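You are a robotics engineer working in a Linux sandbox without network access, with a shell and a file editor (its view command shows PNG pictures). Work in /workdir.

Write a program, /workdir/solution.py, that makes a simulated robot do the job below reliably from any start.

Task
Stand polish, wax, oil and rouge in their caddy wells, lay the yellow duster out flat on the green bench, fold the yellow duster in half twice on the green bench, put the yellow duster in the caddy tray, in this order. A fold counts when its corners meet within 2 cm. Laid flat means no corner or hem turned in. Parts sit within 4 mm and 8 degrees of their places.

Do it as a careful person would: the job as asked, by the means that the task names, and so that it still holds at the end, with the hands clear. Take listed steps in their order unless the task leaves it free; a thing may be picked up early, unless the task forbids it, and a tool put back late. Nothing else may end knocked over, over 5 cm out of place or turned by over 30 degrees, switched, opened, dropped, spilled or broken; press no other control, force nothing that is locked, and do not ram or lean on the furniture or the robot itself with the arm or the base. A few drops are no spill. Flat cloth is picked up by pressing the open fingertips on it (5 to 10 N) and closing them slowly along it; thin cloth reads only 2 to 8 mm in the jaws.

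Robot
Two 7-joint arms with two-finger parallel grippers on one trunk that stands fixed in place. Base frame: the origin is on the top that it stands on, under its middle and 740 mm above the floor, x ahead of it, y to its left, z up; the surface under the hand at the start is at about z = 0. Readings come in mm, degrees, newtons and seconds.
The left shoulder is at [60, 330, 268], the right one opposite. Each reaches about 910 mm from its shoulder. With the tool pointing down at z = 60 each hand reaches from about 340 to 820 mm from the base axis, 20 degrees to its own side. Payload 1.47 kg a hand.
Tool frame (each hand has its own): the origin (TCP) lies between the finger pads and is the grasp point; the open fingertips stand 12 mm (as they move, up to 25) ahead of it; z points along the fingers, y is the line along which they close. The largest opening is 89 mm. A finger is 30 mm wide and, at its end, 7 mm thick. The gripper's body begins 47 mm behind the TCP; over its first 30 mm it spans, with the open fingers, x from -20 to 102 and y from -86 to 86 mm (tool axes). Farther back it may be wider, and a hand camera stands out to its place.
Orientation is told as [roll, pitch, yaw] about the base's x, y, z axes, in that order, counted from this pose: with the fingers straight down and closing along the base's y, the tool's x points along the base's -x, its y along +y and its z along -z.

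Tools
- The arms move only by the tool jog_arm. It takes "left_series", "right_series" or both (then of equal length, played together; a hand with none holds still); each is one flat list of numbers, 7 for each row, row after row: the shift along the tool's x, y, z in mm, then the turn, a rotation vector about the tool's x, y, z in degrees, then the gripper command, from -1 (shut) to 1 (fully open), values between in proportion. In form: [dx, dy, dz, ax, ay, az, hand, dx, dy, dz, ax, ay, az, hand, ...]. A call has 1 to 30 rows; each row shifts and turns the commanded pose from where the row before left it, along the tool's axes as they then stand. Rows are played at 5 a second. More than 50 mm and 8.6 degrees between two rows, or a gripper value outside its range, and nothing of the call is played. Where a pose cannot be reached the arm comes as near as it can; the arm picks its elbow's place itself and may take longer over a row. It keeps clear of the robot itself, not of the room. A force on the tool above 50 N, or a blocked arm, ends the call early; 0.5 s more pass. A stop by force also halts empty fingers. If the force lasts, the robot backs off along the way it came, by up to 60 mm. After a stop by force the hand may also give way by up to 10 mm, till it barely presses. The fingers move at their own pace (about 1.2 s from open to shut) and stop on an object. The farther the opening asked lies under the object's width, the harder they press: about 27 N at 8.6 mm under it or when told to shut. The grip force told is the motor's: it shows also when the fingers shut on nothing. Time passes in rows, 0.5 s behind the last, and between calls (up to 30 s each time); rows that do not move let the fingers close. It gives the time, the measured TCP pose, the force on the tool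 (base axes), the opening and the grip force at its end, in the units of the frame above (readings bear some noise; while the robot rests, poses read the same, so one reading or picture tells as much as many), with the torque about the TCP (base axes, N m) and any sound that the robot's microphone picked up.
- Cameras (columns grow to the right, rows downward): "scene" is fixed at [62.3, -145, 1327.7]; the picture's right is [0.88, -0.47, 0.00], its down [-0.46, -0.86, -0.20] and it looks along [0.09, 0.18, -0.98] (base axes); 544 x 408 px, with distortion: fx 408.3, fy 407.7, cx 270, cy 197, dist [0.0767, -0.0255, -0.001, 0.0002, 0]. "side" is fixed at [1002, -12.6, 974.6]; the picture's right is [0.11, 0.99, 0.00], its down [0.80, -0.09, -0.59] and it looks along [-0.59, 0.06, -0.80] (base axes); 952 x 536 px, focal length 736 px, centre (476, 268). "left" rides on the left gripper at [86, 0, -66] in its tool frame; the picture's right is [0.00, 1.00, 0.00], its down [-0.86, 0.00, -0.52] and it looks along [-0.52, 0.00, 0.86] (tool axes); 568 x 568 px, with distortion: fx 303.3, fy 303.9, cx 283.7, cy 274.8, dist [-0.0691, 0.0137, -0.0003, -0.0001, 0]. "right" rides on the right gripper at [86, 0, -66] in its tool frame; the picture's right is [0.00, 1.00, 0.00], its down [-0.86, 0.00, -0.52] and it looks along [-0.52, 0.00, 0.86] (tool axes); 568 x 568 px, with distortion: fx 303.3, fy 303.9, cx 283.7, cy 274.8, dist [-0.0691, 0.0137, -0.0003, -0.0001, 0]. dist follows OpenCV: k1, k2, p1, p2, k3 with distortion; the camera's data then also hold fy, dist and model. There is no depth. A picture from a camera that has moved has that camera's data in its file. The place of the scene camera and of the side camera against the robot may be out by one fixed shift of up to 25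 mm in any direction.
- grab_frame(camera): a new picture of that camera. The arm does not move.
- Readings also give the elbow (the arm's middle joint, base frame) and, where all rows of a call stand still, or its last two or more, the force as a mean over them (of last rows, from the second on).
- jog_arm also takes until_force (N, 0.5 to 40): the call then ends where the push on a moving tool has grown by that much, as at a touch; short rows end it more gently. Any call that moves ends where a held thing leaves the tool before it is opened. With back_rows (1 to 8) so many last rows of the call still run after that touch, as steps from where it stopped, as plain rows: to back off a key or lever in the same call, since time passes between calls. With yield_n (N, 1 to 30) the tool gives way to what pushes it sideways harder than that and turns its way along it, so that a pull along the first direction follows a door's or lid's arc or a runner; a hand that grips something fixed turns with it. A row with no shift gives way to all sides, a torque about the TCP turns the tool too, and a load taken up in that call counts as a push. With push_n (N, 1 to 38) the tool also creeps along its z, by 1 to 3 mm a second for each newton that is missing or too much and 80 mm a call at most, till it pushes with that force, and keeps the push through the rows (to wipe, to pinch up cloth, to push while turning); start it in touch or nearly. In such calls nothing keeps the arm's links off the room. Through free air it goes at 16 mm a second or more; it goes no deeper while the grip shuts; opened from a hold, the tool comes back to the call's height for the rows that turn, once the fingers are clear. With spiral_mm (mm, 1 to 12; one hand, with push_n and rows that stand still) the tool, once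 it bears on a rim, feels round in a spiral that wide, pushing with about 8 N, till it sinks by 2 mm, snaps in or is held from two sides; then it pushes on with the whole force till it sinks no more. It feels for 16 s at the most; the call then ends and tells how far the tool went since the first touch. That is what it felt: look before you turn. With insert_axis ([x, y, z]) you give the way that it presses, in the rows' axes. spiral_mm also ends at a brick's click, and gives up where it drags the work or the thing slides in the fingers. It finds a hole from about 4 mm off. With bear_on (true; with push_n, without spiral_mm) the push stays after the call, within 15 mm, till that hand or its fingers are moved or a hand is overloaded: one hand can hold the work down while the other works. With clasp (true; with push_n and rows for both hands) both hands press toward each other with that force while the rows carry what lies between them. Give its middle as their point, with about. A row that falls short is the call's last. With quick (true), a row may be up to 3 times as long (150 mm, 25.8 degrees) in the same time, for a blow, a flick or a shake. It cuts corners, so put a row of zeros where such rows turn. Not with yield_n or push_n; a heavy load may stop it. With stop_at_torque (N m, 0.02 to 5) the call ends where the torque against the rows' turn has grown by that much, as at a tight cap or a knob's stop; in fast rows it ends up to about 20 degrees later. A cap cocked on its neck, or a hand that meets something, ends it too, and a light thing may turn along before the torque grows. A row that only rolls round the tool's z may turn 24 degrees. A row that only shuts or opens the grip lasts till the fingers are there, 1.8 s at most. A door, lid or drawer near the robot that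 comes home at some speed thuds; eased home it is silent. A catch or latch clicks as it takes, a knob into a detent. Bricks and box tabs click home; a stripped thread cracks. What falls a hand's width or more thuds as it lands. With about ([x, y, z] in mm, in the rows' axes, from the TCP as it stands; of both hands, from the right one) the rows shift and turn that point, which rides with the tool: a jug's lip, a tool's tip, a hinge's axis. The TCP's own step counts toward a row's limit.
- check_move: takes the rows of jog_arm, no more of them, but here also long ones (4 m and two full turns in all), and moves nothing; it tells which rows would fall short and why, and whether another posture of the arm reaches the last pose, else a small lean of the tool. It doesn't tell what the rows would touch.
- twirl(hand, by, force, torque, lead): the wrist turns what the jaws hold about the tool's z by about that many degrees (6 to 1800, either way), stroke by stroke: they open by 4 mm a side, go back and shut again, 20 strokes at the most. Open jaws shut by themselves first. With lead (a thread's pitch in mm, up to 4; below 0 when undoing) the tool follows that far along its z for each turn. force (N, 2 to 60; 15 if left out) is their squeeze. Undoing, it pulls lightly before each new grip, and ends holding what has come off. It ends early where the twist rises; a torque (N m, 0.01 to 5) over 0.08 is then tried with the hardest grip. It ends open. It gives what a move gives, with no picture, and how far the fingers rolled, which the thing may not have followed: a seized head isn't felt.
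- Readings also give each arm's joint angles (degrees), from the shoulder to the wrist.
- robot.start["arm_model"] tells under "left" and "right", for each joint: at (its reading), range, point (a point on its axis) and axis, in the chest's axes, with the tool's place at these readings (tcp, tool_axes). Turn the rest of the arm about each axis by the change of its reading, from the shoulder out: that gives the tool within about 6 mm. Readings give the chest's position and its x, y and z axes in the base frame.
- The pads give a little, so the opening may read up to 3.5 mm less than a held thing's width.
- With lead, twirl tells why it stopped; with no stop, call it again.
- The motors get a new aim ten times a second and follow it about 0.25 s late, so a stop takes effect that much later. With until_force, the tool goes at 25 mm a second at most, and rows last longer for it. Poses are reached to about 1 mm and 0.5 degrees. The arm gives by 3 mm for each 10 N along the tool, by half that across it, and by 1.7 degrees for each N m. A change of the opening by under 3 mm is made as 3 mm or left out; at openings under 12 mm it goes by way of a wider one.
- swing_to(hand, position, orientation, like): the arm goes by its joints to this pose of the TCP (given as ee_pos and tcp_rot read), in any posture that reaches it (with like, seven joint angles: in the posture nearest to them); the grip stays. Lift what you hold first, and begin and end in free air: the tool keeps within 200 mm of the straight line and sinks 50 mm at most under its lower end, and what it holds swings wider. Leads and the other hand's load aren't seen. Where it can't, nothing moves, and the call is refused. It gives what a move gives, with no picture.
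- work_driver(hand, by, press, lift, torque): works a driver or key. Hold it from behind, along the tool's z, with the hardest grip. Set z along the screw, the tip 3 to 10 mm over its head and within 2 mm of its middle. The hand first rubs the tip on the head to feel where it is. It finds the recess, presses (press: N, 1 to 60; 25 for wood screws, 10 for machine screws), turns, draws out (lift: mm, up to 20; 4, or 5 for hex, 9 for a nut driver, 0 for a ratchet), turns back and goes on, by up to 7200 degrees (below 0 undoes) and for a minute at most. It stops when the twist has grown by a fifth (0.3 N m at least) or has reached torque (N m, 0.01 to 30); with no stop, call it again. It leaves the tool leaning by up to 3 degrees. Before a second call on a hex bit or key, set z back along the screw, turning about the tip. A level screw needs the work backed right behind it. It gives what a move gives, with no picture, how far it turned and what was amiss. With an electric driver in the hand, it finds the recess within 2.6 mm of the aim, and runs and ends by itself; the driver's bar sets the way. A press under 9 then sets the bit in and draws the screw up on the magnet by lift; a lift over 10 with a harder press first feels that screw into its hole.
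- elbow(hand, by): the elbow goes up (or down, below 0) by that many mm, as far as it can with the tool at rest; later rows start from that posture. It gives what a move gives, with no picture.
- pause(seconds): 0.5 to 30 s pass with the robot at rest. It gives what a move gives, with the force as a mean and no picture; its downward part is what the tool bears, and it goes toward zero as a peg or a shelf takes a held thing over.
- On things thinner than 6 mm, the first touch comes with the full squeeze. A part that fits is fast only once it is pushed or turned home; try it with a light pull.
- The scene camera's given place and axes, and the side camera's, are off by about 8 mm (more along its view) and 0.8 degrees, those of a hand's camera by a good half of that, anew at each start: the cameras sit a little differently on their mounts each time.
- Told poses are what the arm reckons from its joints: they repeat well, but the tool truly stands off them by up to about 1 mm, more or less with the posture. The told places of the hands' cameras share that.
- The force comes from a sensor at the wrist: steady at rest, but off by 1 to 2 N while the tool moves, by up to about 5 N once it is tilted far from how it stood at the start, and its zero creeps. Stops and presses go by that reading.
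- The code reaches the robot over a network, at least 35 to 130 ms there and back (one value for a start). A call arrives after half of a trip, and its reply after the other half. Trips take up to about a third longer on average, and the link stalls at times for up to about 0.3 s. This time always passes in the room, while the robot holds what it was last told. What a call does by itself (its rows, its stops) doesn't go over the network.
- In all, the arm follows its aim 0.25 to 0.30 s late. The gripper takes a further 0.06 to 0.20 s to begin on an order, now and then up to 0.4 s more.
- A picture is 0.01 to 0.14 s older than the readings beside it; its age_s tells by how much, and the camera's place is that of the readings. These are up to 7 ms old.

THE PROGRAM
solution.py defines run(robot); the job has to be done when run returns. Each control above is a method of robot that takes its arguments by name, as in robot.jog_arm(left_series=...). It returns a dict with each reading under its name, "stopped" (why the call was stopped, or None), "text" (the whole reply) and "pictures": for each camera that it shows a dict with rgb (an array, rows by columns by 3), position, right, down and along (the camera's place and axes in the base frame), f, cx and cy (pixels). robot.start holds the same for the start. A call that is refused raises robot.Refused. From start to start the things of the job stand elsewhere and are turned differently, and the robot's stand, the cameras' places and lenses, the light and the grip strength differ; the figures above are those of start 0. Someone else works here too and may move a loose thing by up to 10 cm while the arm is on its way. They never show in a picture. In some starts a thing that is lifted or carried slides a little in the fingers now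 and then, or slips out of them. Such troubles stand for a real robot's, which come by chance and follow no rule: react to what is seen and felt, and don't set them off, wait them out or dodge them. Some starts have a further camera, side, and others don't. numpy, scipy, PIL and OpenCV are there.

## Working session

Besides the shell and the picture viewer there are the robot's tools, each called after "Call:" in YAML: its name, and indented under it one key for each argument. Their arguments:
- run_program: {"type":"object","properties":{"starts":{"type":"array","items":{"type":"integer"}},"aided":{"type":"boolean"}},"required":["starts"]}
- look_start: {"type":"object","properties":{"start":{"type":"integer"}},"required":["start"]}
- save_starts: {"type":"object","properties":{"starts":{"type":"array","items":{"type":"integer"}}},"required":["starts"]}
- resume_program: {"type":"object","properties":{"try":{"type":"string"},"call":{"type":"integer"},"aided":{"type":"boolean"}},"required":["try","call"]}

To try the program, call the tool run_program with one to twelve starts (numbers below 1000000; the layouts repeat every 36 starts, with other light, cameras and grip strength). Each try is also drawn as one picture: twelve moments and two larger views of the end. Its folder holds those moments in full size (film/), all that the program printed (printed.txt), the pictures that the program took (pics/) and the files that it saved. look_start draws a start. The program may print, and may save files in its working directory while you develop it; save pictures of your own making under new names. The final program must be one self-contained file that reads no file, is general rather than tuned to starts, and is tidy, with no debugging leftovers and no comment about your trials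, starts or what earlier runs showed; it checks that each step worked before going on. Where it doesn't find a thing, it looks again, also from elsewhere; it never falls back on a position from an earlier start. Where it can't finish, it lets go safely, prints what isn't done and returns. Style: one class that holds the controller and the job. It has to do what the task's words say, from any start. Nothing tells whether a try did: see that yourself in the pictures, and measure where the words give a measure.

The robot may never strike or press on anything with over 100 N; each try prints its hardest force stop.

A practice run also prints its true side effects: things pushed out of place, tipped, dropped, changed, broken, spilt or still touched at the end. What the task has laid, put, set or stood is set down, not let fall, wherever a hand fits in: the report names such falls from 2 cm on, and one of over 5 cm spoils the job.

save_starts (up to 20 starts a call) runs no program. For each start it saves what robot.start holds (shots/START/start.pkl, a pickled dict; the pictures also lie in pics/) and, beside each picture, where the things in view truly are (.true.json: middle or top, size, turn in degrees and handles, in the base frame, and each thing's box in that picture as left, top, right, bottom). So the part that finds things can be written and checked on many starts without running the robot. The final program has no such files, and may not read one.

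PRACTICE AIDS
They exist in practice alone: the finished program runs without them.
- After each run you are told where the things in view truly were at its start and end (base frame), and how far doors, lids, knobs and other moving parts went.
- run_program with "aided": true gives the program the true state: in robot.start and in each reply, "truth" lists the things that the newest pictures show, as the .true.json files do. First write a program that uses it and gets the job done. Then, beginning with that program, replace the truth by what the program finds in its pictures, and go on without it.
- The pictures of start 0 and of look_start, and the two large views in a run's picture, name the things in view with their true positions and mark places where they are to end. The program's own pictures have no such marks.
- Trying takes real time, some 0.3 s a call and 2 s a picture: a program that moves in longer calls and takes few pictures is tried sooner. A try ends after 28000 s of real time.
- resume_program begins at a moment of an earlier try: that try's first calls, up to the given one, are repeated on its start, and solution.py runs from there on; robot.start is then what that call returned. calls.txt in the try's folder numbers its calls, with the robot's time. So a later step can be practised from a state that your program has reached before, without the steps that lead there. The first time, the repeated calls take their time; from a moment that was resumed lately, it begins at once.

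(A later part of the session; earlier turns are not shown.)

```bash
cd /workdir/src; cat c2_parts.py d_parts.py
```

```text
    # ---------------------------------------------------------------- seeing the parts

    @staticmethod
    def paints(colours):
        """How well the colours match each paint, from 0 to 1, along a new first axis."""
        red, green, blue = np.moveaxis(colours, -1, 0)
        warm, cool = (red + 2) / (green + 2), (blue + 2) / (green + 2)
        grey = ramp(warm, 0.68, 0.78) * ramp(warm, 1.1, 1.0) * ramp(cool, 1.25, 1.12)
        lush, sheen = 2.2 * green - red - 1.2 * blue, ramp(green, 70, 90) * ramp(warm, 0.84, 0.79) * ramp(cool, 0.92, 0.96) * ramp(cool, 1.2, 1.1)
        return np.array([
            0 * red,
            ramp(cool, 1.05, 1.25) * ramp(warm, 0.9, 0.8),
            ramp(warm, 1.2, 1.5) * ramp(cool, 0.6, 0.72),
            np.max([ramp(lush, 48, 62), ramp(lush / (green + 20), 0.52, 0.62), sheen], 0) * ramp(cool, 0.5, 0.6),
            ramp(warm, 1.17, 1.27) * ramp(cool, 0.66, 0.56),
            grey * ramp(cool, 0.85, 0.93) * ramp(green, 80, 55),
            grey * ramp(cool, 0.7, 0.78) * ramp(green, 50, 70)])

    @staticmethod
    def mesh(name):
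        """A part's surface as rings of points from the foot up, and the paint between the rings."""
        if name == "rouge":
            corners = np.array([[1.5, -1], [1.5, 1], [-1.5, 1], [-1.5, -1]])
            section = np.concatenate([np.linspace(a, b, 6, endpoint=False) for a, b in zip(corners, np.roll(corners, -1, 0))])
        else:
            section = toward(np.arange(0, 360, 12)).T
        rings, paints, last = [(0, 0)], [], (0, 0)
        for height, radius, paint in PARTS[name]["profile"]:
            count = 1 + int(abs(height - last[0]) // 6)
            rings += list(np.linspace(last, (height, radius), count + 1)[1:])
            paints += [paint] * count
            last = height, radius
        return np.array([np.column_stack([radius * section, np.full(len(section), height)]) for height, radius in rings]), np.array(paints)

    def surface(self, name, pose):
        return pose[0] + self.meshes[name][0].reshape(-1, 3) @ pose[1].T

    def borders(self, view, name, pose):
        """Where the part's paints end as the camera sees it: points on the part, pixels, inward normals, paints."""
        rings, paints = self.meshes[name]
        foot, axes = pose
        turned = np.roll(rings, -1, 1)
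        quad = np.array([rings[:-1], turned[:-1], turned[1:], rings[1:]])
        eye = (self.camera(view)[0] - foot) @ axes
        shown = paints[:, None] * (np.sum(np.cross(quad[2] - quad[0], quad[3] - quad[1]) * (eye - quad[0]), -1) > 0)
        beyond = [np.pad(shown, ((1, 0), (0, 0)))[:-1], np.roll(shown, -1, 1), np.pad(shown, ((0, 1), (0, 0)))[1:], np.roll(shown, 1, 1)]
        border = (shown > 0) & (shown != beyond) & np.any(quad != np.roll(quad, -1, 0), -1)
        ends = np.array([quad[border], np.roll(quad, -1, 0)[border]])
        places = foot + ends @ axes.T
        pixels = self.project(view, places)
        local = (places[0, :, :2] - self.caddy[:2]) @ rot([0, 0, self.caddy[2]])[:2, :2]
        sunk = (places[0, :, 2] < CADDY_TOP + 2) & np.all(np.abs(local - [WELLS["oil"][0], 0]) < [26, CADDY_HALF[1]], 1)
        seen = self.in_sight(view, pixels.mean(0)) & ~sunk
        return (ends.mean(0)[seen], pixels.mean(0)[seen], -across(unit(pixels[1] - pixels[0]))[seen],
                np.broadcast_to(shown, border.shape)[border][seen])

    def find_borders(self, views, name, pose, reach):
        """For each view of the part: the view, points on the part, normals, the edges' pixels, paints and weights."""
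        def contrast(inner, outer):
            own = [np.take_along_axis(self.paints(colours), paints[None, :, None], 0)[0] for colours in (inner, outer)]
            step = np.linalg.norm(inner - outer, axis=-1) / (0.25 * np.linalg.norm(inner + outer, axis=-1) + 10)
            return np.minimum(step, 1.5) * ramp(own[0] - own[1], -0.3, 0.3) * ramp(own[0], 0, 0.5)

        found = []
        for view in views:
            points, pixels, normals, paints = self.borders(view, name, pose)
            if len(points) > 10:
                edges, rating = self.seek(view, pixels, normals, reach, contrast)
                found.append((view, points, normals, edges, paints, ramp(rating, 0.03, 0.22)))
        return found

    def match(self, views, name, pose, reach=1):
        """The share of the part's borders that show in the views."""
        shares = [np.average(weights, weights=np.where(paints == WHITE, 0.2, 1))
                  for *_, paints, weights in self.find_borders(views, name, pose, reach)]
        return np.sum(shares) / (len(shares) + 0.3 * (len(views) - len(shares)))

    def fit_part(self, views, name, pose, spread=(20, 20, 8, 14, 14, 20), reaches=(12, 8, 5, 3, 2), frame=np.eye(3)):
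        """The pose refined on the views; spread bounds its shift and turn along the frame's axes."""
        pivot = np.array([0, 0, PARTS[name]["keys"][0][1]])

        def moved(values):
            axes = rot(frame @ values[3:]) @ pose[1]
            return pose[0] + frame @ values[:3] + (pose[1] - axes) @ pivot, axes

        def misfit(values):
            foot, axes = moved(values)
            return np.concatenate([np.sum((self.project(view, foot + points @ axes.T) - edges) * normals, 1)
                                   for view, points, normals, edges, *_ in found])

        values = np.zeros(6)
        for reach in reaches:
            found = self.find_borders(views, name, moved(values), reach)
            if found:
                weights = 0.1 * np.concatenate([weights for *_, weights in found])
                values = self.settle(misfit, values, weights, np.zeros(6), np.array(spread, float), 0.7 + reach / 2)[0]
        return moved(values)

    def key_places(self, views, name, lying):
        """The few places where the paints of the part, standing or lying, show in the views."""
        keys, width = PARTS[name]["keys"], PARTS[name]["width"]
        blur = 6 if name == "rouge" and lying else width / 10
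        xs, ys, heights, odds = np.arange(110, 610, 3), np.arange(-330, 620, 3), [], 1
        for paint, along in keys:
            heights.append(width / 2 + 6 if lying else along + 8)
            seen = sum(np.sqrt(cv2.GaussianBlur(self.plan_view(view, xs, ys, heights[-1], f"paint {paint}"), (0, 0), blur))
                       for view in views)
            span = 1 + 2 * (abs(along - keys[0][1]) // 3) * lying
            odds = odds * cv2.dilate(seen, np.ones((span, span), np.uint8))
        peaks = np.argwhere((odds == cv2.dilate(odds, np.ones((11, 11), np.uint8))) & (odds > 0.25 * odds.max()))
        return [np.array([xs[i], ys[k], heights[0]]) for i, k in sorted(peaks, key=lambda peak: -odds[tuple(peak)])[:4]]

    def find_part(self, views, name):
        """The part's pose as (middle of its foot, axes with z from the foot up), or None."""
        if name == "rouge":
            stances = [[rot([0, 0, yaw]) for yaw in range(0, 180, 20)],
                       [rot([0, 0, yaw]) @ rot([0, 90, 0]) @ rot([0, 0, spin]) for yaw in range(0, 180, 20) for spin in (0, 90)]]
        else:
            stances = [[np.eye(3)], [rot([0, 0, yaw]) @ rot([0, 90, 0]) for yaw in range(0, 360, 24)]]
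        fits = []
        for lying in (0, 1):
            seeds = [(place - PARTS[name]["keys"][0][1] * axes[:, 2], axes)
                     for place in self.key_places(views, name, lying) for axes in stances[lying]]
            for seed in sorted(seeds, key=lambda seed: -self.match(views, name, seed, 5))[:4]:
                pose = self.fit_part(views, name, seed)
                askew = abs(np.degrees(np.arccos(min(pose[1][2, 2], 1))) - 90 * lying)
                afloat = max(abs(self.surface(name, pose)[:, 2].min() - 7) - 10, 0)
                fits.append((self.match(views, name, pose) - 0.003 * askew - 0.008 * afloat, pose))
        self.note("found", name, [(int(100 * fit), pose[0], 100 * pose[1][:, 2]) for fit, pose in sorted(fits, key=lambda fit: -fit[0])[:2]])
        fit, pose = max(fits, key=lambda fit: fit[0], default=(0, None))
        if fit < 0.45:
            return None
        foot, axes = pose
        if axes[2, 2] > np.cos(np.radians(8)):
            foot, axes = self.fit_part(views, name, (foot, rot(-self.split(axes @ DOWN)[0]) @ axes), (20, 20, 8, 0.1, 0.1, 20))
        if name == "rouge" and axes[2, 2] < 0.7 and axes[:2, 2] @ (foot - SHOULDER["left"])[:2] < 0:
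            # Its ends are alike: the one farther from the arm counts as the top.
            return foot + PARTS[name]["profile"][-1][0] * axes[:, 2], axes @ rot([180, 0, 0])
        return foot, axes

    # ---------------------------------------------------------------- handling the parts

    def leaning(self, point, axes):
        """The left hand's pose, leant as far as is needed to keep the elbow off the wall and the wrist in reach."""
        point = np.asarray(point, float)
        degree = rot(np.cross(UP, unit((point - SHOULDER["left"]) * [1, 1, 0])))
        for _ in range(40):
            if self.elbow_lean("left", point, axes) > ELBOW_LEAN:
                axes = degree @ axes
            elif self.arm_shape("left", point, axes)[2] > REACH[1] - 8:
                axes = degree.T @ axes
        return point, axes

    def look_from(self, eye, target, yaw):
        self.move({"left": [self.viewpoint(eye, target, yaw)], "right": [self.park("right")]})
        self.straighten("left")
        return self.picture()

    def survey(self, wide=False):
        """Pictures of the bench from three sides, or more; finds the caddy in them."""
        self.mark("survey")
        stands = [([400, -60, 420], [380, 180, 30], 90), ([560, 230, 410], [370, 190, 30], 180), ([400, 420, 420], [390, 200, 30], 270)]
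        if wide:
            stands += [([380, 260, 520], [380, 400, 30], 90), ([380, 120, 480], [380, -60, 30], 270), ([350, 150, 480], [420, 120, 30], 30)]
        views = [self.look_from(*stand) for stand in stands]
        for guess in (self.caddy, *map(self.find_caddy, views)):
            if guess is None:
                continue
            caddy, mount, share = self.fit_caddy(views, guess, calibrate=self.caddy is None)
            self.note("caddy", caddy, mount, 100 * share)
            if share > 0.5:
                if self.caddy is None:
                    near = self.look_from(self.on_caddy(caddy, [20, 0], 250), self.on_caddy(caddy, [-80, 0]), 200)
                    self.mount = mount
                    caddy, self.mount, _ = self.fit_caddy([*views, near], caddy, calibrate=True, reaches=(6, 4, 3, 2, 2))
                    self.note("calibrated", caddy, self.mount)
                self.caddy = caddy
                return views
        if not wide:
            return self.survey(True)
        raise Hitch("the caddy is nowhere to be seen")

    def find_parts(self, wanted):
        """Poses of the parts, looking from more sides unless the wanted ones show at once."""
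        for wide in (False, True):
            views = self.survey(wide)
            poses = {name: self.find_part(views, name) for name in PARTS}
            if all(poses[name] is not None for name in wanted):
                break
        return {name: pose for name, pose in poses.items() if pose is not None}

    def in_well(self, name, pose):
        if pose is None:
            return False
        middle = pose[0] + 35 * pose[1][:, 2] - self.on_caddy(self.caddy, WELLS[name], CADDY_FLOOR + 35)
        return np.linalg.norm(middle[:2]) < 8 and abs(middle[2]) < 11 and abs(pose[1][2, 2]) > 0.95

    def obstacles(self, poses):
        """Points on these parts, on the caddy and on the foot of the left arm."""
        pillar = [[*(SHOULDER["left"][:2] + radius * toward(angle)), height]
                  for angle in range(-120, 121, 10) for radius, height in ((68, 10), (55, 50), (55, 90), (55, 130))]
        return np.concatenate([self.on_caddy(self.caddy, self.caddy_edges()[0]), pillar,
                               *(self.surface(name, pose) for name, pose in poses.items())])

    @staticmethod
    def clearance(point, axes, opening, obstacles):
        """The least gap between the points and the hand, on its way in along its z."""
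        x, y, z = ((obstacles - point) @ axes).T
        y = np.abs(y) - opening / 2
        finger = np.max([np.abs(x) - 15, -y, y - 9 - 0.7 * np.maximum(-z, 0), z - FINGERTIP], 0)
        body = np.max([x - 102, -x - np.where(z < -77, 45, 20), y + opening / 2 - 86, z + 47], 0)
        return np.minimum(finger, body).min()

    def grasp(self, name, pose, spin, pitch):
        """Tool pose and width for a grip, spun about the part's axis and pitched away from it."""
        part, (foot, frame) = PARTS[name], pose
        axes = frame @ rot([0, 0, spin]) @ rot([0, pitch, 0]) @ DOWN
        width = 36 if name == "rouge" and spin % 180 else part["width"]
        point = foot + frame[:, 2] * np.interp(abs(pitch), (0, 45), (part["grip"], max(0.53 * part["profile"][-1][0], 32)))
        lowest = (point + (FINGERTIP + 2) * axes[:, 2])[2] - 13 * abs(axes[2, 0]) - (width / 2 + 20) * abs(axes[2, 1])
        back = max(self.surface(name, pose)[:, 2].min() + 2 - lowest, 0) / max(-axes[2, 2], 0.1)
        return point - back * axes[:, 2], axes, width, back

    def plan_grasp(self, name, poses, rng):
        """Spin and pitch of the best grip: along the part if it can be, else so that it can be stood up."""
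        pose, plans = poses[name], []
        others = self.obstacles({other: at for other, at in poses.items() if other != name})
        if pose[1][2, 2] > 0.75:
            choices = [(spin, pitch) for spin in range(0, 360, 90 if name == "rouge" else 10) for pitch in (0, 20, 35, 50)]
        else:
            level = np.degrees(np.arctan2(pose[1][2, 1], pose[1][2, 0]))
            level = 90 * round(level / 90) if name == "rouge" else level
            choices = [(level + (pitch < 0) * 180, pitch) for pitch in (55, 65, 72, 90, 105, 120, -60, -75, -90, -105, -120)]
        for spin, pitch in choices:
            point, axes, width, back = self.grasp(name, pose, spin, pitch)
            roll = abs(self.roll_at("left", point, axes))
            if roll > 168 or back > 24 or not self.can_reach("left", point, axes):
                continue
            gap = min(self.clearance(point, axes, width + 20, others), 3 + self.clearance(point, axes, 200, self.surface(name, pose)),
                      point[2] - 47 * axes[2, 2] + min(102 * axes[2, 0], -20 * axes[2, 0]) - 9)
            regrips = 0 if pitch == 0 and width == PARTS[name]["width"] else 1 if 0 <= pitch < 80 else 2
            tilt = np.linalg.norm(self.split(axes)[0])
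            cost = 30 * regrips + 8 * max(6 - gap, 0) - min(gap, 20) + 0.02 * roll + 0.3 * max(roll - 130, 0) + 0.1 * tilt + rng.uniform(0, 2)
            plans.append((cost, spin, pitch, gap))
        self.note("plans", name, sorted(plans)[:2])
        if not plans or min(plans)[3] < -4:
            raise Hitch(f"there is no room to grip the {name}")
        return min(plans)[1:3]

    def take(self, name, poses, rng):
        """Grip the part; returns how it lies in the hand: its foot in the tool's frame and the pitch."""
        spin, pitch = self.plan_grasp(name, poses, rng)
        point, axes, width, _ = self.grasp(name, poses[name], spin, pitch)
        hover = point - 75 * axes[:, 2]
        self.go("left", (*self.leaning([*hover[:2], 240], axes), OPEN))
        self.straighten("left")
        self.go("left", self.leaning(hover, axes))
        self.mark(name + "_hover")
        view = self.picture()
        tilt = 0.1 if poses[name][1][2, 2] > 0.999 else 3
        pose = self.fit_part([view], name, poses[name], (10, 10, 1.5, tilt, tilt, 10), (16, 10, 6, 4, 3))
        share = self.match([view], name, pose, 3)
        self.note("hover", name, pose[0], 100 * pose[1][:, 2], 100 * share)
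        if share < 0.4 or np.linalg.norm(pose[0] - poses[name][0]) > 14:
            raise Hitch(f"the {name} is no longer where it was")
        point, axes, width, _ = self.grasp(name, pose, spin, pitch)
        sweep = np.array([[[x, side * y, FINGERTIP] for x in range(-18, 19, 4)] for y in width / 2 + np.arange(4, 23, 3) for side in (1, -1)])
        colours = self.sample(view["image"], self.project(view, point + sweep @ axes.T))
        self.note("cloth under fingers", int(np.sum((self.yellowness(colours) > 0.5) & (colours[..., 1] > 65))))
        if np.sum((self.yellowness(colours) > 0.5) & (colours[..., 1] > 65)) > 2 and self.tug_duster(point[:2], poses):
            raise Hitch(f"the duster lay against the {name}")
        self.go("left", (None, None, width + 20, 2), self.leaning(point - 45 * axes[:, 2], axes), step=20)
        if self.go("left", (point, axes), step=5, until_force=6):
            raise Hitch(f"the hand met something on its way to the {name}")
        self.go("left", (None, None, width - 8, 4), (None, None, None, 2))
        self.note("gripped", name, self.opening("left"), self.pos("left"), self.force("left"))
        if not -5 < self.opening("left") - width < 3:
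            raise Hitch(f"the {name} is not square in the jaws")
        return (pose[0] - self.pos("left")) @ self.ori("left") * [1, 0, 1], pitch, width

    def tug_duster(self, place, poses):
        """Pull the duster a little away from this place; False if there is nowhere to take hold of it."""
        self.mark("tug")
        view = self.look_from([max(place[0], 380), place[1] - 20, 420], [*(place - [0, 50]), 0], 180)
        ring = self.outline(view, 8, ys=np.arange(MAP_Y[0], 500))
        if ring is None or np.linalg.norm(ring - place, axis=1).min() > 60:
            return False
        obstacles = self.obstacles(poses)
        inner = ring + 18 * across(unit(np.roll(ring, -5, 0) - np.roll(ring, 5, 0)))
        for grip in sorted(inner[::6], key=lambda grip: np.linalg.norm(grip - place)):
            point = np.array([*grip, FINGERTIP])
            for yaw in (90, 135, 180, 225):
                if self.can_reach("left", point, tool(yaw)) and self.clearance(point, tool(yaw), BITE, obstacles) > 12:
                    end = np.clip(grip + 110 * unit(unit(grip - place) - [0, 1]), [250, -250], [500, np.inf])
                    self.pinch({"left": (grip, yaw)})
                    self.go("left", ([*end, 60],), (None, None, BITE + 10, 3), ([*end, 180],), step=20)
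                    return True
        return False

    def check_part(self, view, name, hold):
        """How the part lies in the hand by now."""
        foot, pitch, width = hold
        if abs(self.opening("left") - width) > 5.5:
            raise Hitch(f"the {name} has left the hand")
        point, axes = self.pos("left"), self.ori("left")
        spin = 0 if width == PARTS[name]["width"] else 90
        start = point + axes @ foot, axes @ DOWN @ rot([0, -pitch, 0]) @ rot([0, 0, spin])
        pose = self.fit_part([view], name, start, (4, 0.7, 8, 0.7, 8, 0.7), (24, 14, 8, 5, 4), axes)
        share, top = self.match([view], name, pose, 4), pose[1][:, 2] @ axes
        seen = (pose[0] - point) @ axes * [1, 0, 1], np.degrees(np.arctan2(top[0], -top[2])), width
        self.note("in hand", name, "was", hold, "seen", seen, 100 * share)
        if share < 0.4:
            return hold
        slid = np.linalg.norm(seen[0] - foot) > 3 or abs(seen[1] - pitch) > 3
        return seen if slid else ((foot + seen[0]) / 2, pitch, width)

    def lift_over(self, name, poses, place, axes):
        """Take what the hand holds to this place, no higher than the way asks for."""
        point, now = self.pos("left"), self.ori("left")
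        points = self.obstacles({other: at for other, at in poses.items() if other != name})
        way = np.linspace(point[:2], place, 40)
        aside = np.linalg.norm(points[:, None, :2] - way, axis=2).min(1)
        reach = np.linalg.norm(self.surface(name, poses[name])[:, :2] - point[:2], axis=1).max()
        hang = point[2] - self.surface(name, poses[name])[:, 2].min()
        tops = points[:, 2] + np.where(aside < reach + 15, hang, np.where(aside < 70, FINGERTIP + 8, 0))
        height = max(CADDY_TOP + hang, tops[aside < 135].max(initial=0), point[2]) + 16
        self.go("left", (point + 14 * UP,), self.leaning([*point[:2], height], now), self.leaning([*place, height], axes), step=25)
        self.straighten("left")

    def release(self, width):
        """Open the jaws and draw the hand off what it has set down."""
        point, axes = self.pos("left"), self.ori("left")
        clear = point - 50 * axes[:, 2]
        self.go("left", (None, None, min(width + 16, OPEN), 4), self.leaning(clear, axes), self.leaning(clear + 45 * UP, axes), step=20)
        yaw = self.split(axes)[1]
        self.go("left", (*self.leaning([max(clear[0], 340), clear[1], 260], tool(yaw)), OPEN))

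    def seat(self, name, poses, hold):
        """Stand the part in its well."""
        self.lift_over(name, poses, self.on_caddy(self.caddy, WELLS[name] + [80, 0])[:2], tool(270 + self.caddy[2]))

        def over_well(height):
            axes = tool(270 + self.caddy[2]) @ rot([0, hold[1], 0])
            return self.on_caddy(self.caddy, WELLS[name], height) - axes @ hold[0], axes

        point, axes = over_well(CADDY_TOP + 17)
        self.go("left", ([*self.pos("left")[:2], point[2]], axes), (point, axes), (None, None, None, 2), step=25)
        self.mark(name + "_held")
        view = self.picture()
        hold = self.check_part(view, name, hold)
        caddy, _, share = self.fit_caddy([view], self.caddy, reaches=(18, 10, 6, 4, 4), turn=0.3)
        self.note("well", self.on_caddy(caddy, WELLS[name]), "was", self.on_caddy(self.caddy, WELLS[name]), 100 * share)
        if share < 0.35:
            raise Hitch("the caddy is no longer where it was")
        self.caddy = caddy
        self.go("left", over_well(CADDY_TOP + 7), step=10)
        self.go("left", over_well(CADDY_FLOOR - 8), step=4, until_force=4)

        def depth():
            return CADDY_TOP - (self.pos("left") + self.ori("left") @ hold[0])[2]

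        self.note("down", name, depth(), self.force("left"))
        for spiral in (4, 7):
            if depth() < 20:
                self.go("left", (None, None, None, 3), push_n=8, spiral_mm=spiral)
                self.note("spiral", name, depth(), self.force("left"))
        if depth() < 12:
            raise Hitch(f"the {name} does not go into its well")
        self.release(hold[2])

    def set_in_tray(self, name, poses, hold):
        """Stand the part in the tray, or lay it there so that the next grip can stand it up."""
        def stance():
            pitch = hold[1]
            axes = tool(self.caddy[2] + (90 if standing or pitch > 0 else 270)) @ rot([0, pitch - (0 if standing else 90 * np.sign(pitch)), 0])
            bottom = self.surface(name, (axes @ hold[0], axes @ DOWN @ rot([0, -pitch, 0]) @ rot([0, 0, spin])))[:, 2].min()
            return np.array([*place, CADDY_FLOOR - bottom]), axes

        standing, spin = -15 < hold[1] < 80, 0 if hold[2] == PARTS[name]["width"] else 90
        others = self.obstacles({other: at for other, at in poses.items() if other != name})
        places = self.on_caddy(self.caddy, TRAY + np.outer([10, 45, -20], [1, 0]) + [0, -45 if standing else 35])[:, :2]
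        place = max(places, key=lambda place: min(np.linalg.norm(others[:, :2] - place, axis=1).min(), 55))
        point, axes = stance()
        turn = self.split(axes)[1] - self.split(self.ori("left"))[1]
        self.lift_over(name, poses, place, rot([0, 0, turn]) @ self.ori("left"))
        self.go("left", (point + 45 * UP, axes), (None, None, None, 2), step=20)
        self.mark(name + "_tray")
        hold = self.check_part(self.picture(), name, hold)
        point, axes = stance()
        self.go("left", (point + 14 * UP, axes), step=15)
        self.go("left", (point - 14 * UP,), step=3, until_force=3)
        self.note("tray", name, self.pos("left") - point, self.force("left"))
        self.release(hold[2])

    def back_off(self):
        """Put down in the tray whatever part the left hand has, and raise the hand."""
        width = self.opening("left")
        if width > self.grip["left"] + 3 and self.pos("left")[2] > 85:
            place = self.on_caddy(self.caddy, TRAY)[:2]
            height = max(self.pos("left")[2], 125)
            self.go("left", self.leaning([*self.pos("left")[:2], height], self.ori("left")), ([*place, height],), step=25)
            self.go("left", ([*place, CADDY_FLOOR + FINGERTIP],), step=4, until_force=3)
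        self.release(width if width > self.grip["left"] + 3 else self.grip["left"] - 16)

    def fill_wells(self, rng):
        """Stand the parts in their wells, in order; returns those that are not there in the end."""
        tries = dict.fromkeys(PARTS, 0)
        while True:
            hopeful = [name for name in PARTS if tries[name] < 9]
            poses = self.find_parts(hopeful)
            missing = [name for name in PARTS if not self.in_well(name, poses.get(name))]
            name = next((name for name in missing if name in hopeful), None)
            if name is None:
                return missing
            tries[name] += 1
            if name not in poses:
                tries[name] += 3
                continue
            try:
                hold = self.take(name, poses, rng)
                if hold[1] == 0 and hold[2] == PARTS[name]["width"]:
                    self.seat(name, poses, hold)
                else:
                    self.set_in_tray(name, poses, hold)
            except Hitch as hitch:
                self.note("HITCH", hitch)
                self.persist(self.back_off)
```

```bash
cd /workdir/dev; cat common.py load_sol.py dry.py pk.py looks.py; ls ../runs | tr '\n' ' '
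```

```text
import pickle, json, glob, os, numpy as np, cv2
from PIL import Image
def start(i): return pickle.load(open(f'/workdir/shots/{i}/start.pkl','rb'))
def truth(i):
    T={}
    for f in glob.glob(f'/workdir/shots/{i}/pics/*.true.json'):
        for t in json.load(open(f))['things']: T[t['name']]=t
    return T
def sheet(ims,cols,path,scale=1.0):
    ims=[cv2.resize(i,None,fx=scale,fy=scale,interpolation=cv2.INTER_AREA if scale<1 else cv2.INTER_CUBIC) for i in ims]
    h=max(i.shape[0] for i in ims); w=max(i.shape[1] for i in ims)
    rows=(len(ims)+cols-1)//cols
    S=np.zeros((rows*h,cols*w,3),np.uint8)
    for k,i in enumerate(ims):
        if i.ndim==2: i=np.dstack([i]*3)
        S[k//cols*h:k//cols*h+i.shape[0],k%cols*w:k%cols*w+i.shape[1]]=i
    Image.fromarray(S).save(path)
from scipy.spatial.transform import Rotation
DOWN=np.diag([-1.,1,-1])
def rot(v): return Rotation.from_rotvec(np.asarray(v,float),degrees=True).as_matrix()
def project(p,P):
    C=np.array([p['right'],p['down'],p['along']]); q=(P-p['position'])@C.T
    x=q[...,0]/q[...,2];y=q[...,1]/q[...,2]
    d=p.get('dist'); 
    if d is None: d=[0]*5
    r=x*x+y*y;k=1+r*(d[0]+r*(d[1]+r*d[4]))
    u=x*k+2*d[2]*x*y+d[3]*(r+2*x*x);v=y*k+d[2]*(r+2*y*y)+2*d[3]*x*y
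    return np.stack([p['f']*u+p['cx'],p.get('fy',p['f'])*v+p['cy']],-1)
def ortho(p,x0,x1,y0,y1,z,res=1.0):
    X,Y=np.meshgrid(np.arange(x0,x1,res),np.arange(y0,y1,res),indexing='ij')
    uv=project(p,np.stack([X,Y,X*0+z],-1)).astype(np.float32)
    return cv2.remap(p['rgb'],uv[...,0],uv[...,1],cv2.INTER_CUBIC)
def load(f):
    d=pickle.load(open(f,'rb')); d['rgb']=cv2.imdecode(np.frombuffer(d['rgb'],np.uint8),1)[...,::-1].copy(); d['file']=f
    d['T']={t['name']:t for t in d['truth'] or []}
    return d
def loads(pat): return [load(f) for f in sorted(glob.glob('/workdir/runs/'+pat))]
import sys; sys.path[:0]=['/workdir/dev']
from common import *
def build(*parts):
    ns={'__name__':'sol'}
    exec(compile(''.join(open('/workdir/src/%s.py'%p).read() for p in parts),'sol','exec'),ns); return ns
class FakeRobot:
    start=start(0)
    class Refused(Exception): pass
def view(d):
    d['image']=cv2.GaussianBlur(d['rgb'].astype(np.float32),(0,0),0.7); return d
def job(ns):
    j=ns['CaddyJob'](FakeRobot); j.note=lambda *a:None; j.mark=lambda *a:None; return j
"""Kinematic dry run: a fake robot that follows rows exactly and serves saved pictures."""
import sys,os; sys.path[:0]=['/workdir','/workdir/dev']
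from common import *
import solution as S
class Dry:
    class Refused(Exception): pass
    def __init__(s,i,pics):
        s.start=start(i); s.start['truth']=list(truth(i).values()); s.now=dict(s.start); s.pics=pics; s.k=0
    def jog_arm(s,until_force=None,**kw):
        for h in S.HANDS:
            if h+'_series' not in kw: continue
            p=np.array(s.now[h+'_ee_pos']);R=Rotation.from_euler('xyz',s.now[h+'_tcp_rot'],degrees=True).as_matrix()@DOWN
            rows=np.reshape(kw[h+'_series'],(-1,7)); assert len(rows)<=30
            if until_force==2.5: rows=rows[:2]
            for r in rows:
                assert np.linalg.norm(r[:3])<=50 and np.linalg.norm(r[3:6])<=8.6,r
                p=p+R@r[:3];R=R@rot(r[3:6])
                az,lean,reach=S.CaddyJob.arm_shape(h,p,R); lean=S.CaddyJob.elbow_lean(S.CaddyJob,h,p,R)
                if lean>123 or reach>640 or reach<138 or abs(S.CaddyJob.roll_at(S.CaddyJob,h,p,R))>168: print('WARN',h,p.round(),round(lean),round(reach),round(S.CaddyJob.roll_at(S.CaddyJob,h,p,R)))
            s.now[h+'_ee_pos']=p.tolist();s.now[h+'_tcp_rot']=Rotation.from_matrix(R@DOWN).as_euler('xyz',degrees=True).tolist();s.now[h+'_opening']=max(3,(rows[-1,6]+1)*44.35)
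        s.now['t']+=0.2*len(rows)+.5; s.now['stopped']=None
        return dict(s.now)
    def swing_to(s,**k): return dict(s.now)
    def grab_frame(s,camera):
        if camera!='left': raise s.Refused()
        d=s.pics[min(s.k,len(s.pics)-1)]; s.k+=1
        return dict(pictures={'left':{k:d[k] for k in 'rgb position right down along f fy cx cy dist'.split()}},truth=d['truth'])
if __name__=='__main__':
    os.makedirs('/tmp/dry',exist_ok=True); os.chdir('/tmp/dry'); os.system('rm -f /tmp/dry/*')
    pics=loads('005_start0/p*_s[123].pkl')+sum([loads(p+'.pkl') for p in sys.argv[1:]],[])
    S.run(Dry(0,pics)); print(open('log.txt').read())
import sys
sys.path.insert(0,'/workdir/dev')
from common import *
out,cols,sc=sys.argv[1],int(sys.argv[2]),float(sys.argv[3])
ims=[]
for p in sys.argv[4:]:
    for d in loads(p+'.pkl'):
        im=d['rgb'];f=d['file']
        if im.shape[1]==952: im=im[:,192:760]
        im=np.ascontiguousarray(im)
        cv2.putText(im,f.split('/')[3].replace('_start','s')+' '+os.path.basename(f)[1:-4],(5,25),0,0.8,(255,60,60),2); ims.append(im)
sheet(ims,cols,'/workdir/viz/'+out+'.png',sc); print(len(ims))
import sys,glob
sys.path.insert(0,'/workdir/dev')
from common import *
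out,cols,res=sys.argv[1],int(sys.argv[2]),float(sys.argv[3])
ims=[]
for pat in sys.argv[4:]:
  for d in loads(pat+'.pkl'):
    im=np.ascontiguousarray(ortho(d,130,660,-400,160,2,res)[::-1,::-1])
    t=d['T'].get('yellow duster')
    if t:
        for k,c in enumerate(t['own_corners']):
            p=(int((160-c[1])/res),int((660-c[0])/res)); cv2.circle(im,p,4,(255,0,0),1); cv2.putText(im,str(k),(p[0]+4,p[1]-4),0,0.4,(255,0,0),1)
    f=d['file']
    cv2.putText(im,f.split('/')[3].replace('_start','s')+' '+str(d['n'])+' '+d['tag']+(' %.2f'%t['lies_open'] if t else ''),(3,14),0,0.45,(255,255,255),1); ims.append(im)
sheet(ims,cols,'/workdir/viz/'+out+'.png'); print(len(ims))
003_start0 004_start0 004_start15 004_start2 004_start5 005_start0 005_start1 005_start19 005_start29 005_start3 005_start34 005_start4 005_start7 006_start0 006_start10 006_start15 006_start2 006_start21 006_start24 007_start0 007_start10 007_start15 007_start17 007_start18 007_start2 007_start21 007_start23 007_start25 007_start27 007_start31 007_start32 008_start0 008_start12 009_start0 009_start10 009_start15 009_start17 009_start18 009_start2 009_start21 009_start23 009_start25 009_start27 009_start31 009_start32 010_start0 011_start0 012_start0 013_start0 014_start0 015_start0 016_start0 016_start10 016_start15 016_start17 016_start18 016_start2 016_start21 016_start23 016_start25 016_start27 016_start31 016_start32 017_start18 018_start0 018_start1 018_start14 018_start19 018_start23 018_start25 018_start29 018_start3 018_start30 018_start32 018_start34 018_start7 
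```

```bash
cd /workdir; python3 dev/looks.py a 9 2.6 '016_start0/p*_left_*' '016_start2/p*_left_*' '016_start10/p*_left_[lh]*' '016_start15/p*_left_[lh]*'; cat runs/016_start0/log.txt | cut -c1-260
```

```text
48
[3 8s 11r] TRUE survey [[371, -63, 1], [417, -174, 5], [308, -81, 41], [298, -28, 12]] 62.0 22.0 max 188.5
[5 10s 15r] TRUE survey [[371, -63, 1], [417, -174, 5], [308, -81, 41], [298, -28, 12]] 62.0 22.0 max 188.5
[7 14s 21r] TRUE survey [[371, -63, 1], [417, -174, 5], [308, -81, 41], [298, -28, 12]] 62.0 22.0 max 188.5
[7 14s 21r] caddy [400.3, 350.2, -0.4] [400.0, 351.0, 0.0] [-0.6, -0.3, 7.2, -0.3, 0.1, 0.5] 0.9
[9 16s 25r] TRUE look [[371, -63, 1], [417, -174, 5], [308, -81, 41], [298, -28, 12]] 62.0 22.0 max 188.5
[10 18s 28r] flat? [[220.7, -15.4], [247.1, -208.0], [419.0, -184.4], [392.6, 8.2]] [173.5, 194.4, 173.5, 194.4] blunt inf wavy inf cover 22.3
[10 18s 28r] flat? [[220.7, -15.4], [247.1, -208.0], [419.0, -184.4], [392.6, 8.2]] [173.5, 194.4, 173.5, 194.4] blunt inf wavy inf cover 22.3
[10 18s 28r] tips [[[251.7, -202.0], 0.2], [[416.8, -169.8], 0.1], [[408.0, -129.0], 0.1], [[392.8, -49.8], 0.1], [[266.6, -9.1], 0.1]]
[10 18s 28r] draw out right [262.4, -182.8]
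[15 35s 88r] pinched [['right', [265.0, -182.0, 29.5], [0.1, 1.7, 8.0], 0.0]]
[16 36s 95r] HITCH a hand does not hold the duster
[19 42s 105r] TRUE look [[368, -63, 1], [418, -169, 1], [294, -112, 41], [297, -57, 6]] 51.0 23.0 max 165.0
[19 42s 106r] flat? [[232.5, -218.1], [411.5, -176.1], [385.1, -45.8], [224.7, -23.4]] [194.9, 183.9, 132.9, 161.9] blunt 15.9 wavy 23.5 cover 23.6
[19 42s 106r] flat? [[232.5, -218.1], [411.5, -176.1], [385.1, -45.8], [224.7, -23.4]] [194.9, 183.9, 132.9, 161.9] blunt 15.9 wavy 23.5 cover 23.6
[19 42s 106r] tips [[[229.2, -162.2], 0.0], [[243.4, -206.2], 0.1], [[321.8, -195.8], 0.1], [[415.3, -168.3], 0.2], [[408.5, -125.9], 0.1], [[404.0, -94.5], 0.1], [[376.4, -45.3], 0.1], [[287.7, -24.3], 0.0], [[249.3, -20.3], 0.1]]
[19 42s 106r] pair 0.7 {'left': [268.8, -35.0], 'right': [263.8, -192.9]} {'left': 180, 'right': 0}
[23 54s 151r] pinched [['left', [269.5, -37.5, 28.6], [0.0, -0.7, 7.6], 6.0], ['right', [265.0, -192.2, 28.6], [0.5, -0.4, 8.3], 10.9]]
[26 60s 184r] stretched 204.4 cover 23.6 depth 151.2 over False [5.6, 6.5]
[29 66s 228r] snap trailed [[324, -24, 19], [440, -187, 1], [592, -101, 17], [564, -9, 9]] 47.0 0.4
[32 73s 244r] TRUE look [[326, -23, 19], [440, -186, 1], [590, -94, 1], [586, -12, 8]] 44.0 44.0 max 274.0
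[32 73s 244r] flat? [[396.5, -194.3], [595.8, -191.8], [600.5, 24.8], [320.6, -19.8]] [190.3, 199.3, 216.7, 283.5] blunt 7.3 wavy 28.5 cover 46.5
[32 73s 244r] flat? [[396.5, -194.3], [595.8, -191.8], [600.5, 24.8], [320.6, -19.8]] [190.3, 199.3, 216.7, 283.5] blunt 7.3 wavy 28.5 cover 46.5
[32 73s 244r] tips [[[405.1, -204.2], 0.1], [[546.5, -219.4], 0.1], [[591.2, -196.1], 0.1], [[606.8, -123.8], 0.2], [[596.6, 19.2], 0.1], [[325.6, -25.6], 0.6]]
[32 73s 244r] pair 1.4 {'left': [356.8, -27.0], 'right': [421.3, -181.7]} {'left': 180, 'right': 0}
[36 89s 302r] pinched [['left', [358.7, -29.5, 26.5], [-0.2, 0.2, 7.8], 7.1], ['right', [422.0, -181.3, 29.3], [-0.7, -0.3, 8.1], 2.4]]
[39 95s 326r] stretched 196.2 cover 46.5 depth 239.7 over False [2.4, 2.4]
[42 102s 358r] snap trailed [[564, 38, 20], [478, -109, 11], [262, -266, 25], [274, 29, 1]] 36.0 0.7
[45 108s 374r] TRUE look [[556, 31, 3], [478, -109, 11], [263, -270, 24], [274, 29, 1]] 31.0 73.0 max 420.6
[46 110s 376r] flat? [[264.0, 34.0], [264.0, -277.7], [600.0, -277.7], [600.0, 34.0]] [336.0, 311.7, 336.0, 311.7] blunt inf wavy inf cover 75.7
[46 110s 376r] flat? [[264.0, 34.0], [264.0, -277.7], [600.0, -277.7], [600.0, 34.0]] [336.0, 311.7, 336.0, 311.7] blunt inf wavy inf cover 75.7
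[46 110s 376r] tips [[[264.6, -277.4], 0.1], [[599.4, -149.5], 0.2], [[575.5, 21.1], 0.2], [[274.8, 26.3], 0.5]]
[46 110s 376r] pair 1.3 {'left': [302.4, 11.4], 'right': [293.2, -260.4]} {'left': 180, 'right': 0}
[50 127s 432r] pinched [['left', [303.9, 9.5, 26.7], [0.6, -0.5, 6.0], 8.0], ['right', [294.6, -259.8, 26.7], [-2.2, -1.7, 13.0], 3.2]]
[53 132s 453r] stretched 277.0 cover 75.7 depth 302.8 over True [2.4, 3.2]
[56 139s 489r] snap trailed [[368, 89, 1], [419, -222, 1], [618, -237, 32], [620, 70, -4]] 32.0 0.7
[59 146s 506r] TRUE look [[372, 89, 1], [420, -222, 1], [612, -246, -75], [604, 59, -98]] 23.0 65.0 max 419.0
[59 146s 506r] flat? [[352.3, -220.6], [604.9, -222.0], [606.7, 87.7], [354.1, 89.2]] [309.7, 252.6, 309.7, 252.6] blunt inf wavy inf cover 62.1
[59 146s 506r] haul {'left': [385.7, 34.8], 'right': [402.3, -182.0]} [-107.7, -6.4]
[66 160s 538r] TRUE hauled [[264, 82, 1], [319, -229, 1], [604, -216, 0], [594, 79, 3]] 24.0 86.0 max 452.1
[66 160s 538r] flat? [[295.4, -216.8], [600.9, -228.0], [595.3, 79.9], [261.5, 81.6]] [300.3, 305.7, 308.0, 333.8] blunt 8.7 wavy 32.3 cover 88.8
[66 160s 538r] tips [[[317.9, -227.8], 0.5], [[601.0, -227.6], 0.6], [[594.2, 76.6], 0.7], [[266.4, 80.8], 0.6]]
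[66 160s 538r] pair 2.4 {'left': [292.3, 71.0], 'right': [330.1, -203.5]} {'left': 180, 'right': 0}
[70 176s 581r] pinched [['left', [294.5, 70.2, 26.3], [-0.7, -0.5, 7.4], 2.7], ['right', [331.2, -202.6, 26.1], [-1.0, -0.5, 7.9], 0.0]]
[71 177s 585r] HITCH a hand does not hold the duster
[75 184s 598r] TRUE look [[286, 88, 2], [318, -232, 1], [599, -218, 1], [576, 88, 3]] 31.0 81.0 max 437.7
[75 184s 598r] flat? [[313.1, -234.8], [594.1, -229.8], [576.2, 85.9], [292.4, 77.8]] [313.3, 281.1, 316.2, 283.9] blunt 3.3 wavy 41.5 cover 84.3
[75 184s 598r] flat? [[313.1, -234.8], [594.1, -229.8], [576.2, 85.9], [292.4, 77.8]] [313.3, 281.1, 316.2, 283.9] blunt 3.3 wavy 41.5 cover 84.3
[75 184s 598r] tips [[[316.2, -232.6], 0.9], [[595.2, -228.2], 0.7], [[575.5, 83.0], 0.7], [[289.0, 79.6], 0.5]]
[75 184s 598r] pair 1.9 {'left': [318.1, 68.1], 'right': [329.9, -205.3]} {'left': 180, 'right': 0}
[79 196s 628r] pinched [['left', [320.9, 66.0, 26.4], [-0.1, -0.5, 8.0], 2.4], ['right', [331.9, -204.5, 26.5], [-1.3, 0.8, 9.2], 2.0]]
[82 202s 648r] stretched 328.0 cover 84.3 depth 265.1 over True [2.4, 2.0]
[85 209s 675r] snap trailed [[592, 69, 8], [620, -257, 23], [369, -197, 7], [417, 119, 2]] 28.0 0.7
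[88 216s 691r] TRUE look [[604, 46, -165], [600, -268, -93], [375, -198, 7], [445, 119, 1]] 11.0 63.0 max 427.4
[89 217s 692r] flat? [[373.3, -201.5], [598.9, -254.2], [604.8, 86.5], [444.4, 122.0]] [331.2, 231.6, 340.7, 164.3] blunt 5.0 wavy 7.7 cover 60.4
[89 217s 692r] haul {'left': [453.4, 49.1], 'right': [399.0, -212.0]} [-121.0, 1.4]
[93 228s 717r] HITCH stopped in row 13 (right hand): the arm was blocked; the commanded pose is now the measured one
[96 234s 727r] ELBOW right [-118.2, -212.0, 475.1] [315.8, -163.1, 159.8]
[98 238s 733r] TRUE look [[607, 88, -48], [626, -237, -8], [293, -212, 4], [322, 118, 1]] 8.0 93.0 max 467.5
[98 238s 733r] flat? [[291.6, -216.5], [626.3, -239.8], [601.7, 94.2], [320.3, 122.7]] [340.5, 335.6, 334.9, 282.8] blunt 9.4 wavy 18.6 cover 92.4
[98 238s 733r] haul {'left': [336.6, 55.2], 'right': [317.0, -198.0]} [-39.0, -8.6]
[105 250s 758r] TRUE hauled [[615, 94, -3], [602, -237, 9], [270, -222, 4], [282, 107, 1]] 10.0 100.0 max 469.9
[105 250s 758r] flat? [[267.5, -226.7], [604.5, -238.8], [615.1, 94.0], [280.6, 109.9]] [336.9, 337.2, 332.9, 334.9] blunt 4.3 wavy 4.6 cover 103.2
[109 262s 782r] pinched [['left', [600.3, -72.1, 26.3], [-0.6, 1.4, 8.4], 2.4], ['right', [287.5, -57.2, 26.1], [-0.6, -0.1, 7.1], 2.4]]
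[115 278s 828r] TRUE fold1 [[585, -115, 3], [582, -123, 7], [248, -120, 6], [251, -121, 3]] 11.0 52.0 max 337.1
[115 278s 828r] quad [[[245.7, -122.3], [585.0, -122.3], [588.9, 44.8], [247.1, 44.9]], 3.5, 2.7]
[115 278s 828r] FOLD2 {'width': 46.0, 'push': 28.0}
[119 290s 862r] pinched [['left', [422.7, 26.0, 26.6], [-3.9, 0.4, 27.3], 4.1], ['right', [419.9, -105.7, 27.0], [-2.5, -0.3, 27.8], 2.7]]
[121 291s 869r] snap lifted [[568, -115, 3], [561, -121, 9], [269, -119, 5], [268, -117, 2]] 41.0 0.4
[123 294s 889r] snap hung [[305, -79, 1], [296, -116, 28], [252, -119, 32], [302, -49, 1]] 194.0 0.1
[127 305s 924r] TRUE fold2 [[342, -91, 3], [346, -119, 2], [338, -119, 4], [318, -36, 1]] 32.0 29.0 max 87.6
[129 308s 927r] quad [[[347.1, -123.4], [504.4, -127.7], [507.7, 41.4], [344.5, 71.5]], 4.4, 38.7]
[129 308s 927r] STOW {'width': 50.0, 'inset': 10.0, 'draw': 0.5}
[133 317s 956r] pinched [['left', [467.4, 22.8, 27.9], [1.4, -0.5, 23.0], 7.1], ['right', [464.6, -109.5, 27.6], [0.4, -0.5, 23.4], 3.6]]
[135 318s 964r] snap lifted [[341, -92, 2], [351, -121, 1], [346, -122, 4], [316, -40, 1]] 45.0 0.2
[138 326s 999r] snap hung [[323, 322, 51], [342, 307, 47], [324, 279, 99], [308, 365, 51]] 231.0 0.1
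[142 337s 1041r] TRUE stowed [[327, 314, 23], [359, 308, 15], [356, 274, 17], [317, 369, 42]] 61.0 24.0 max 105.7
```

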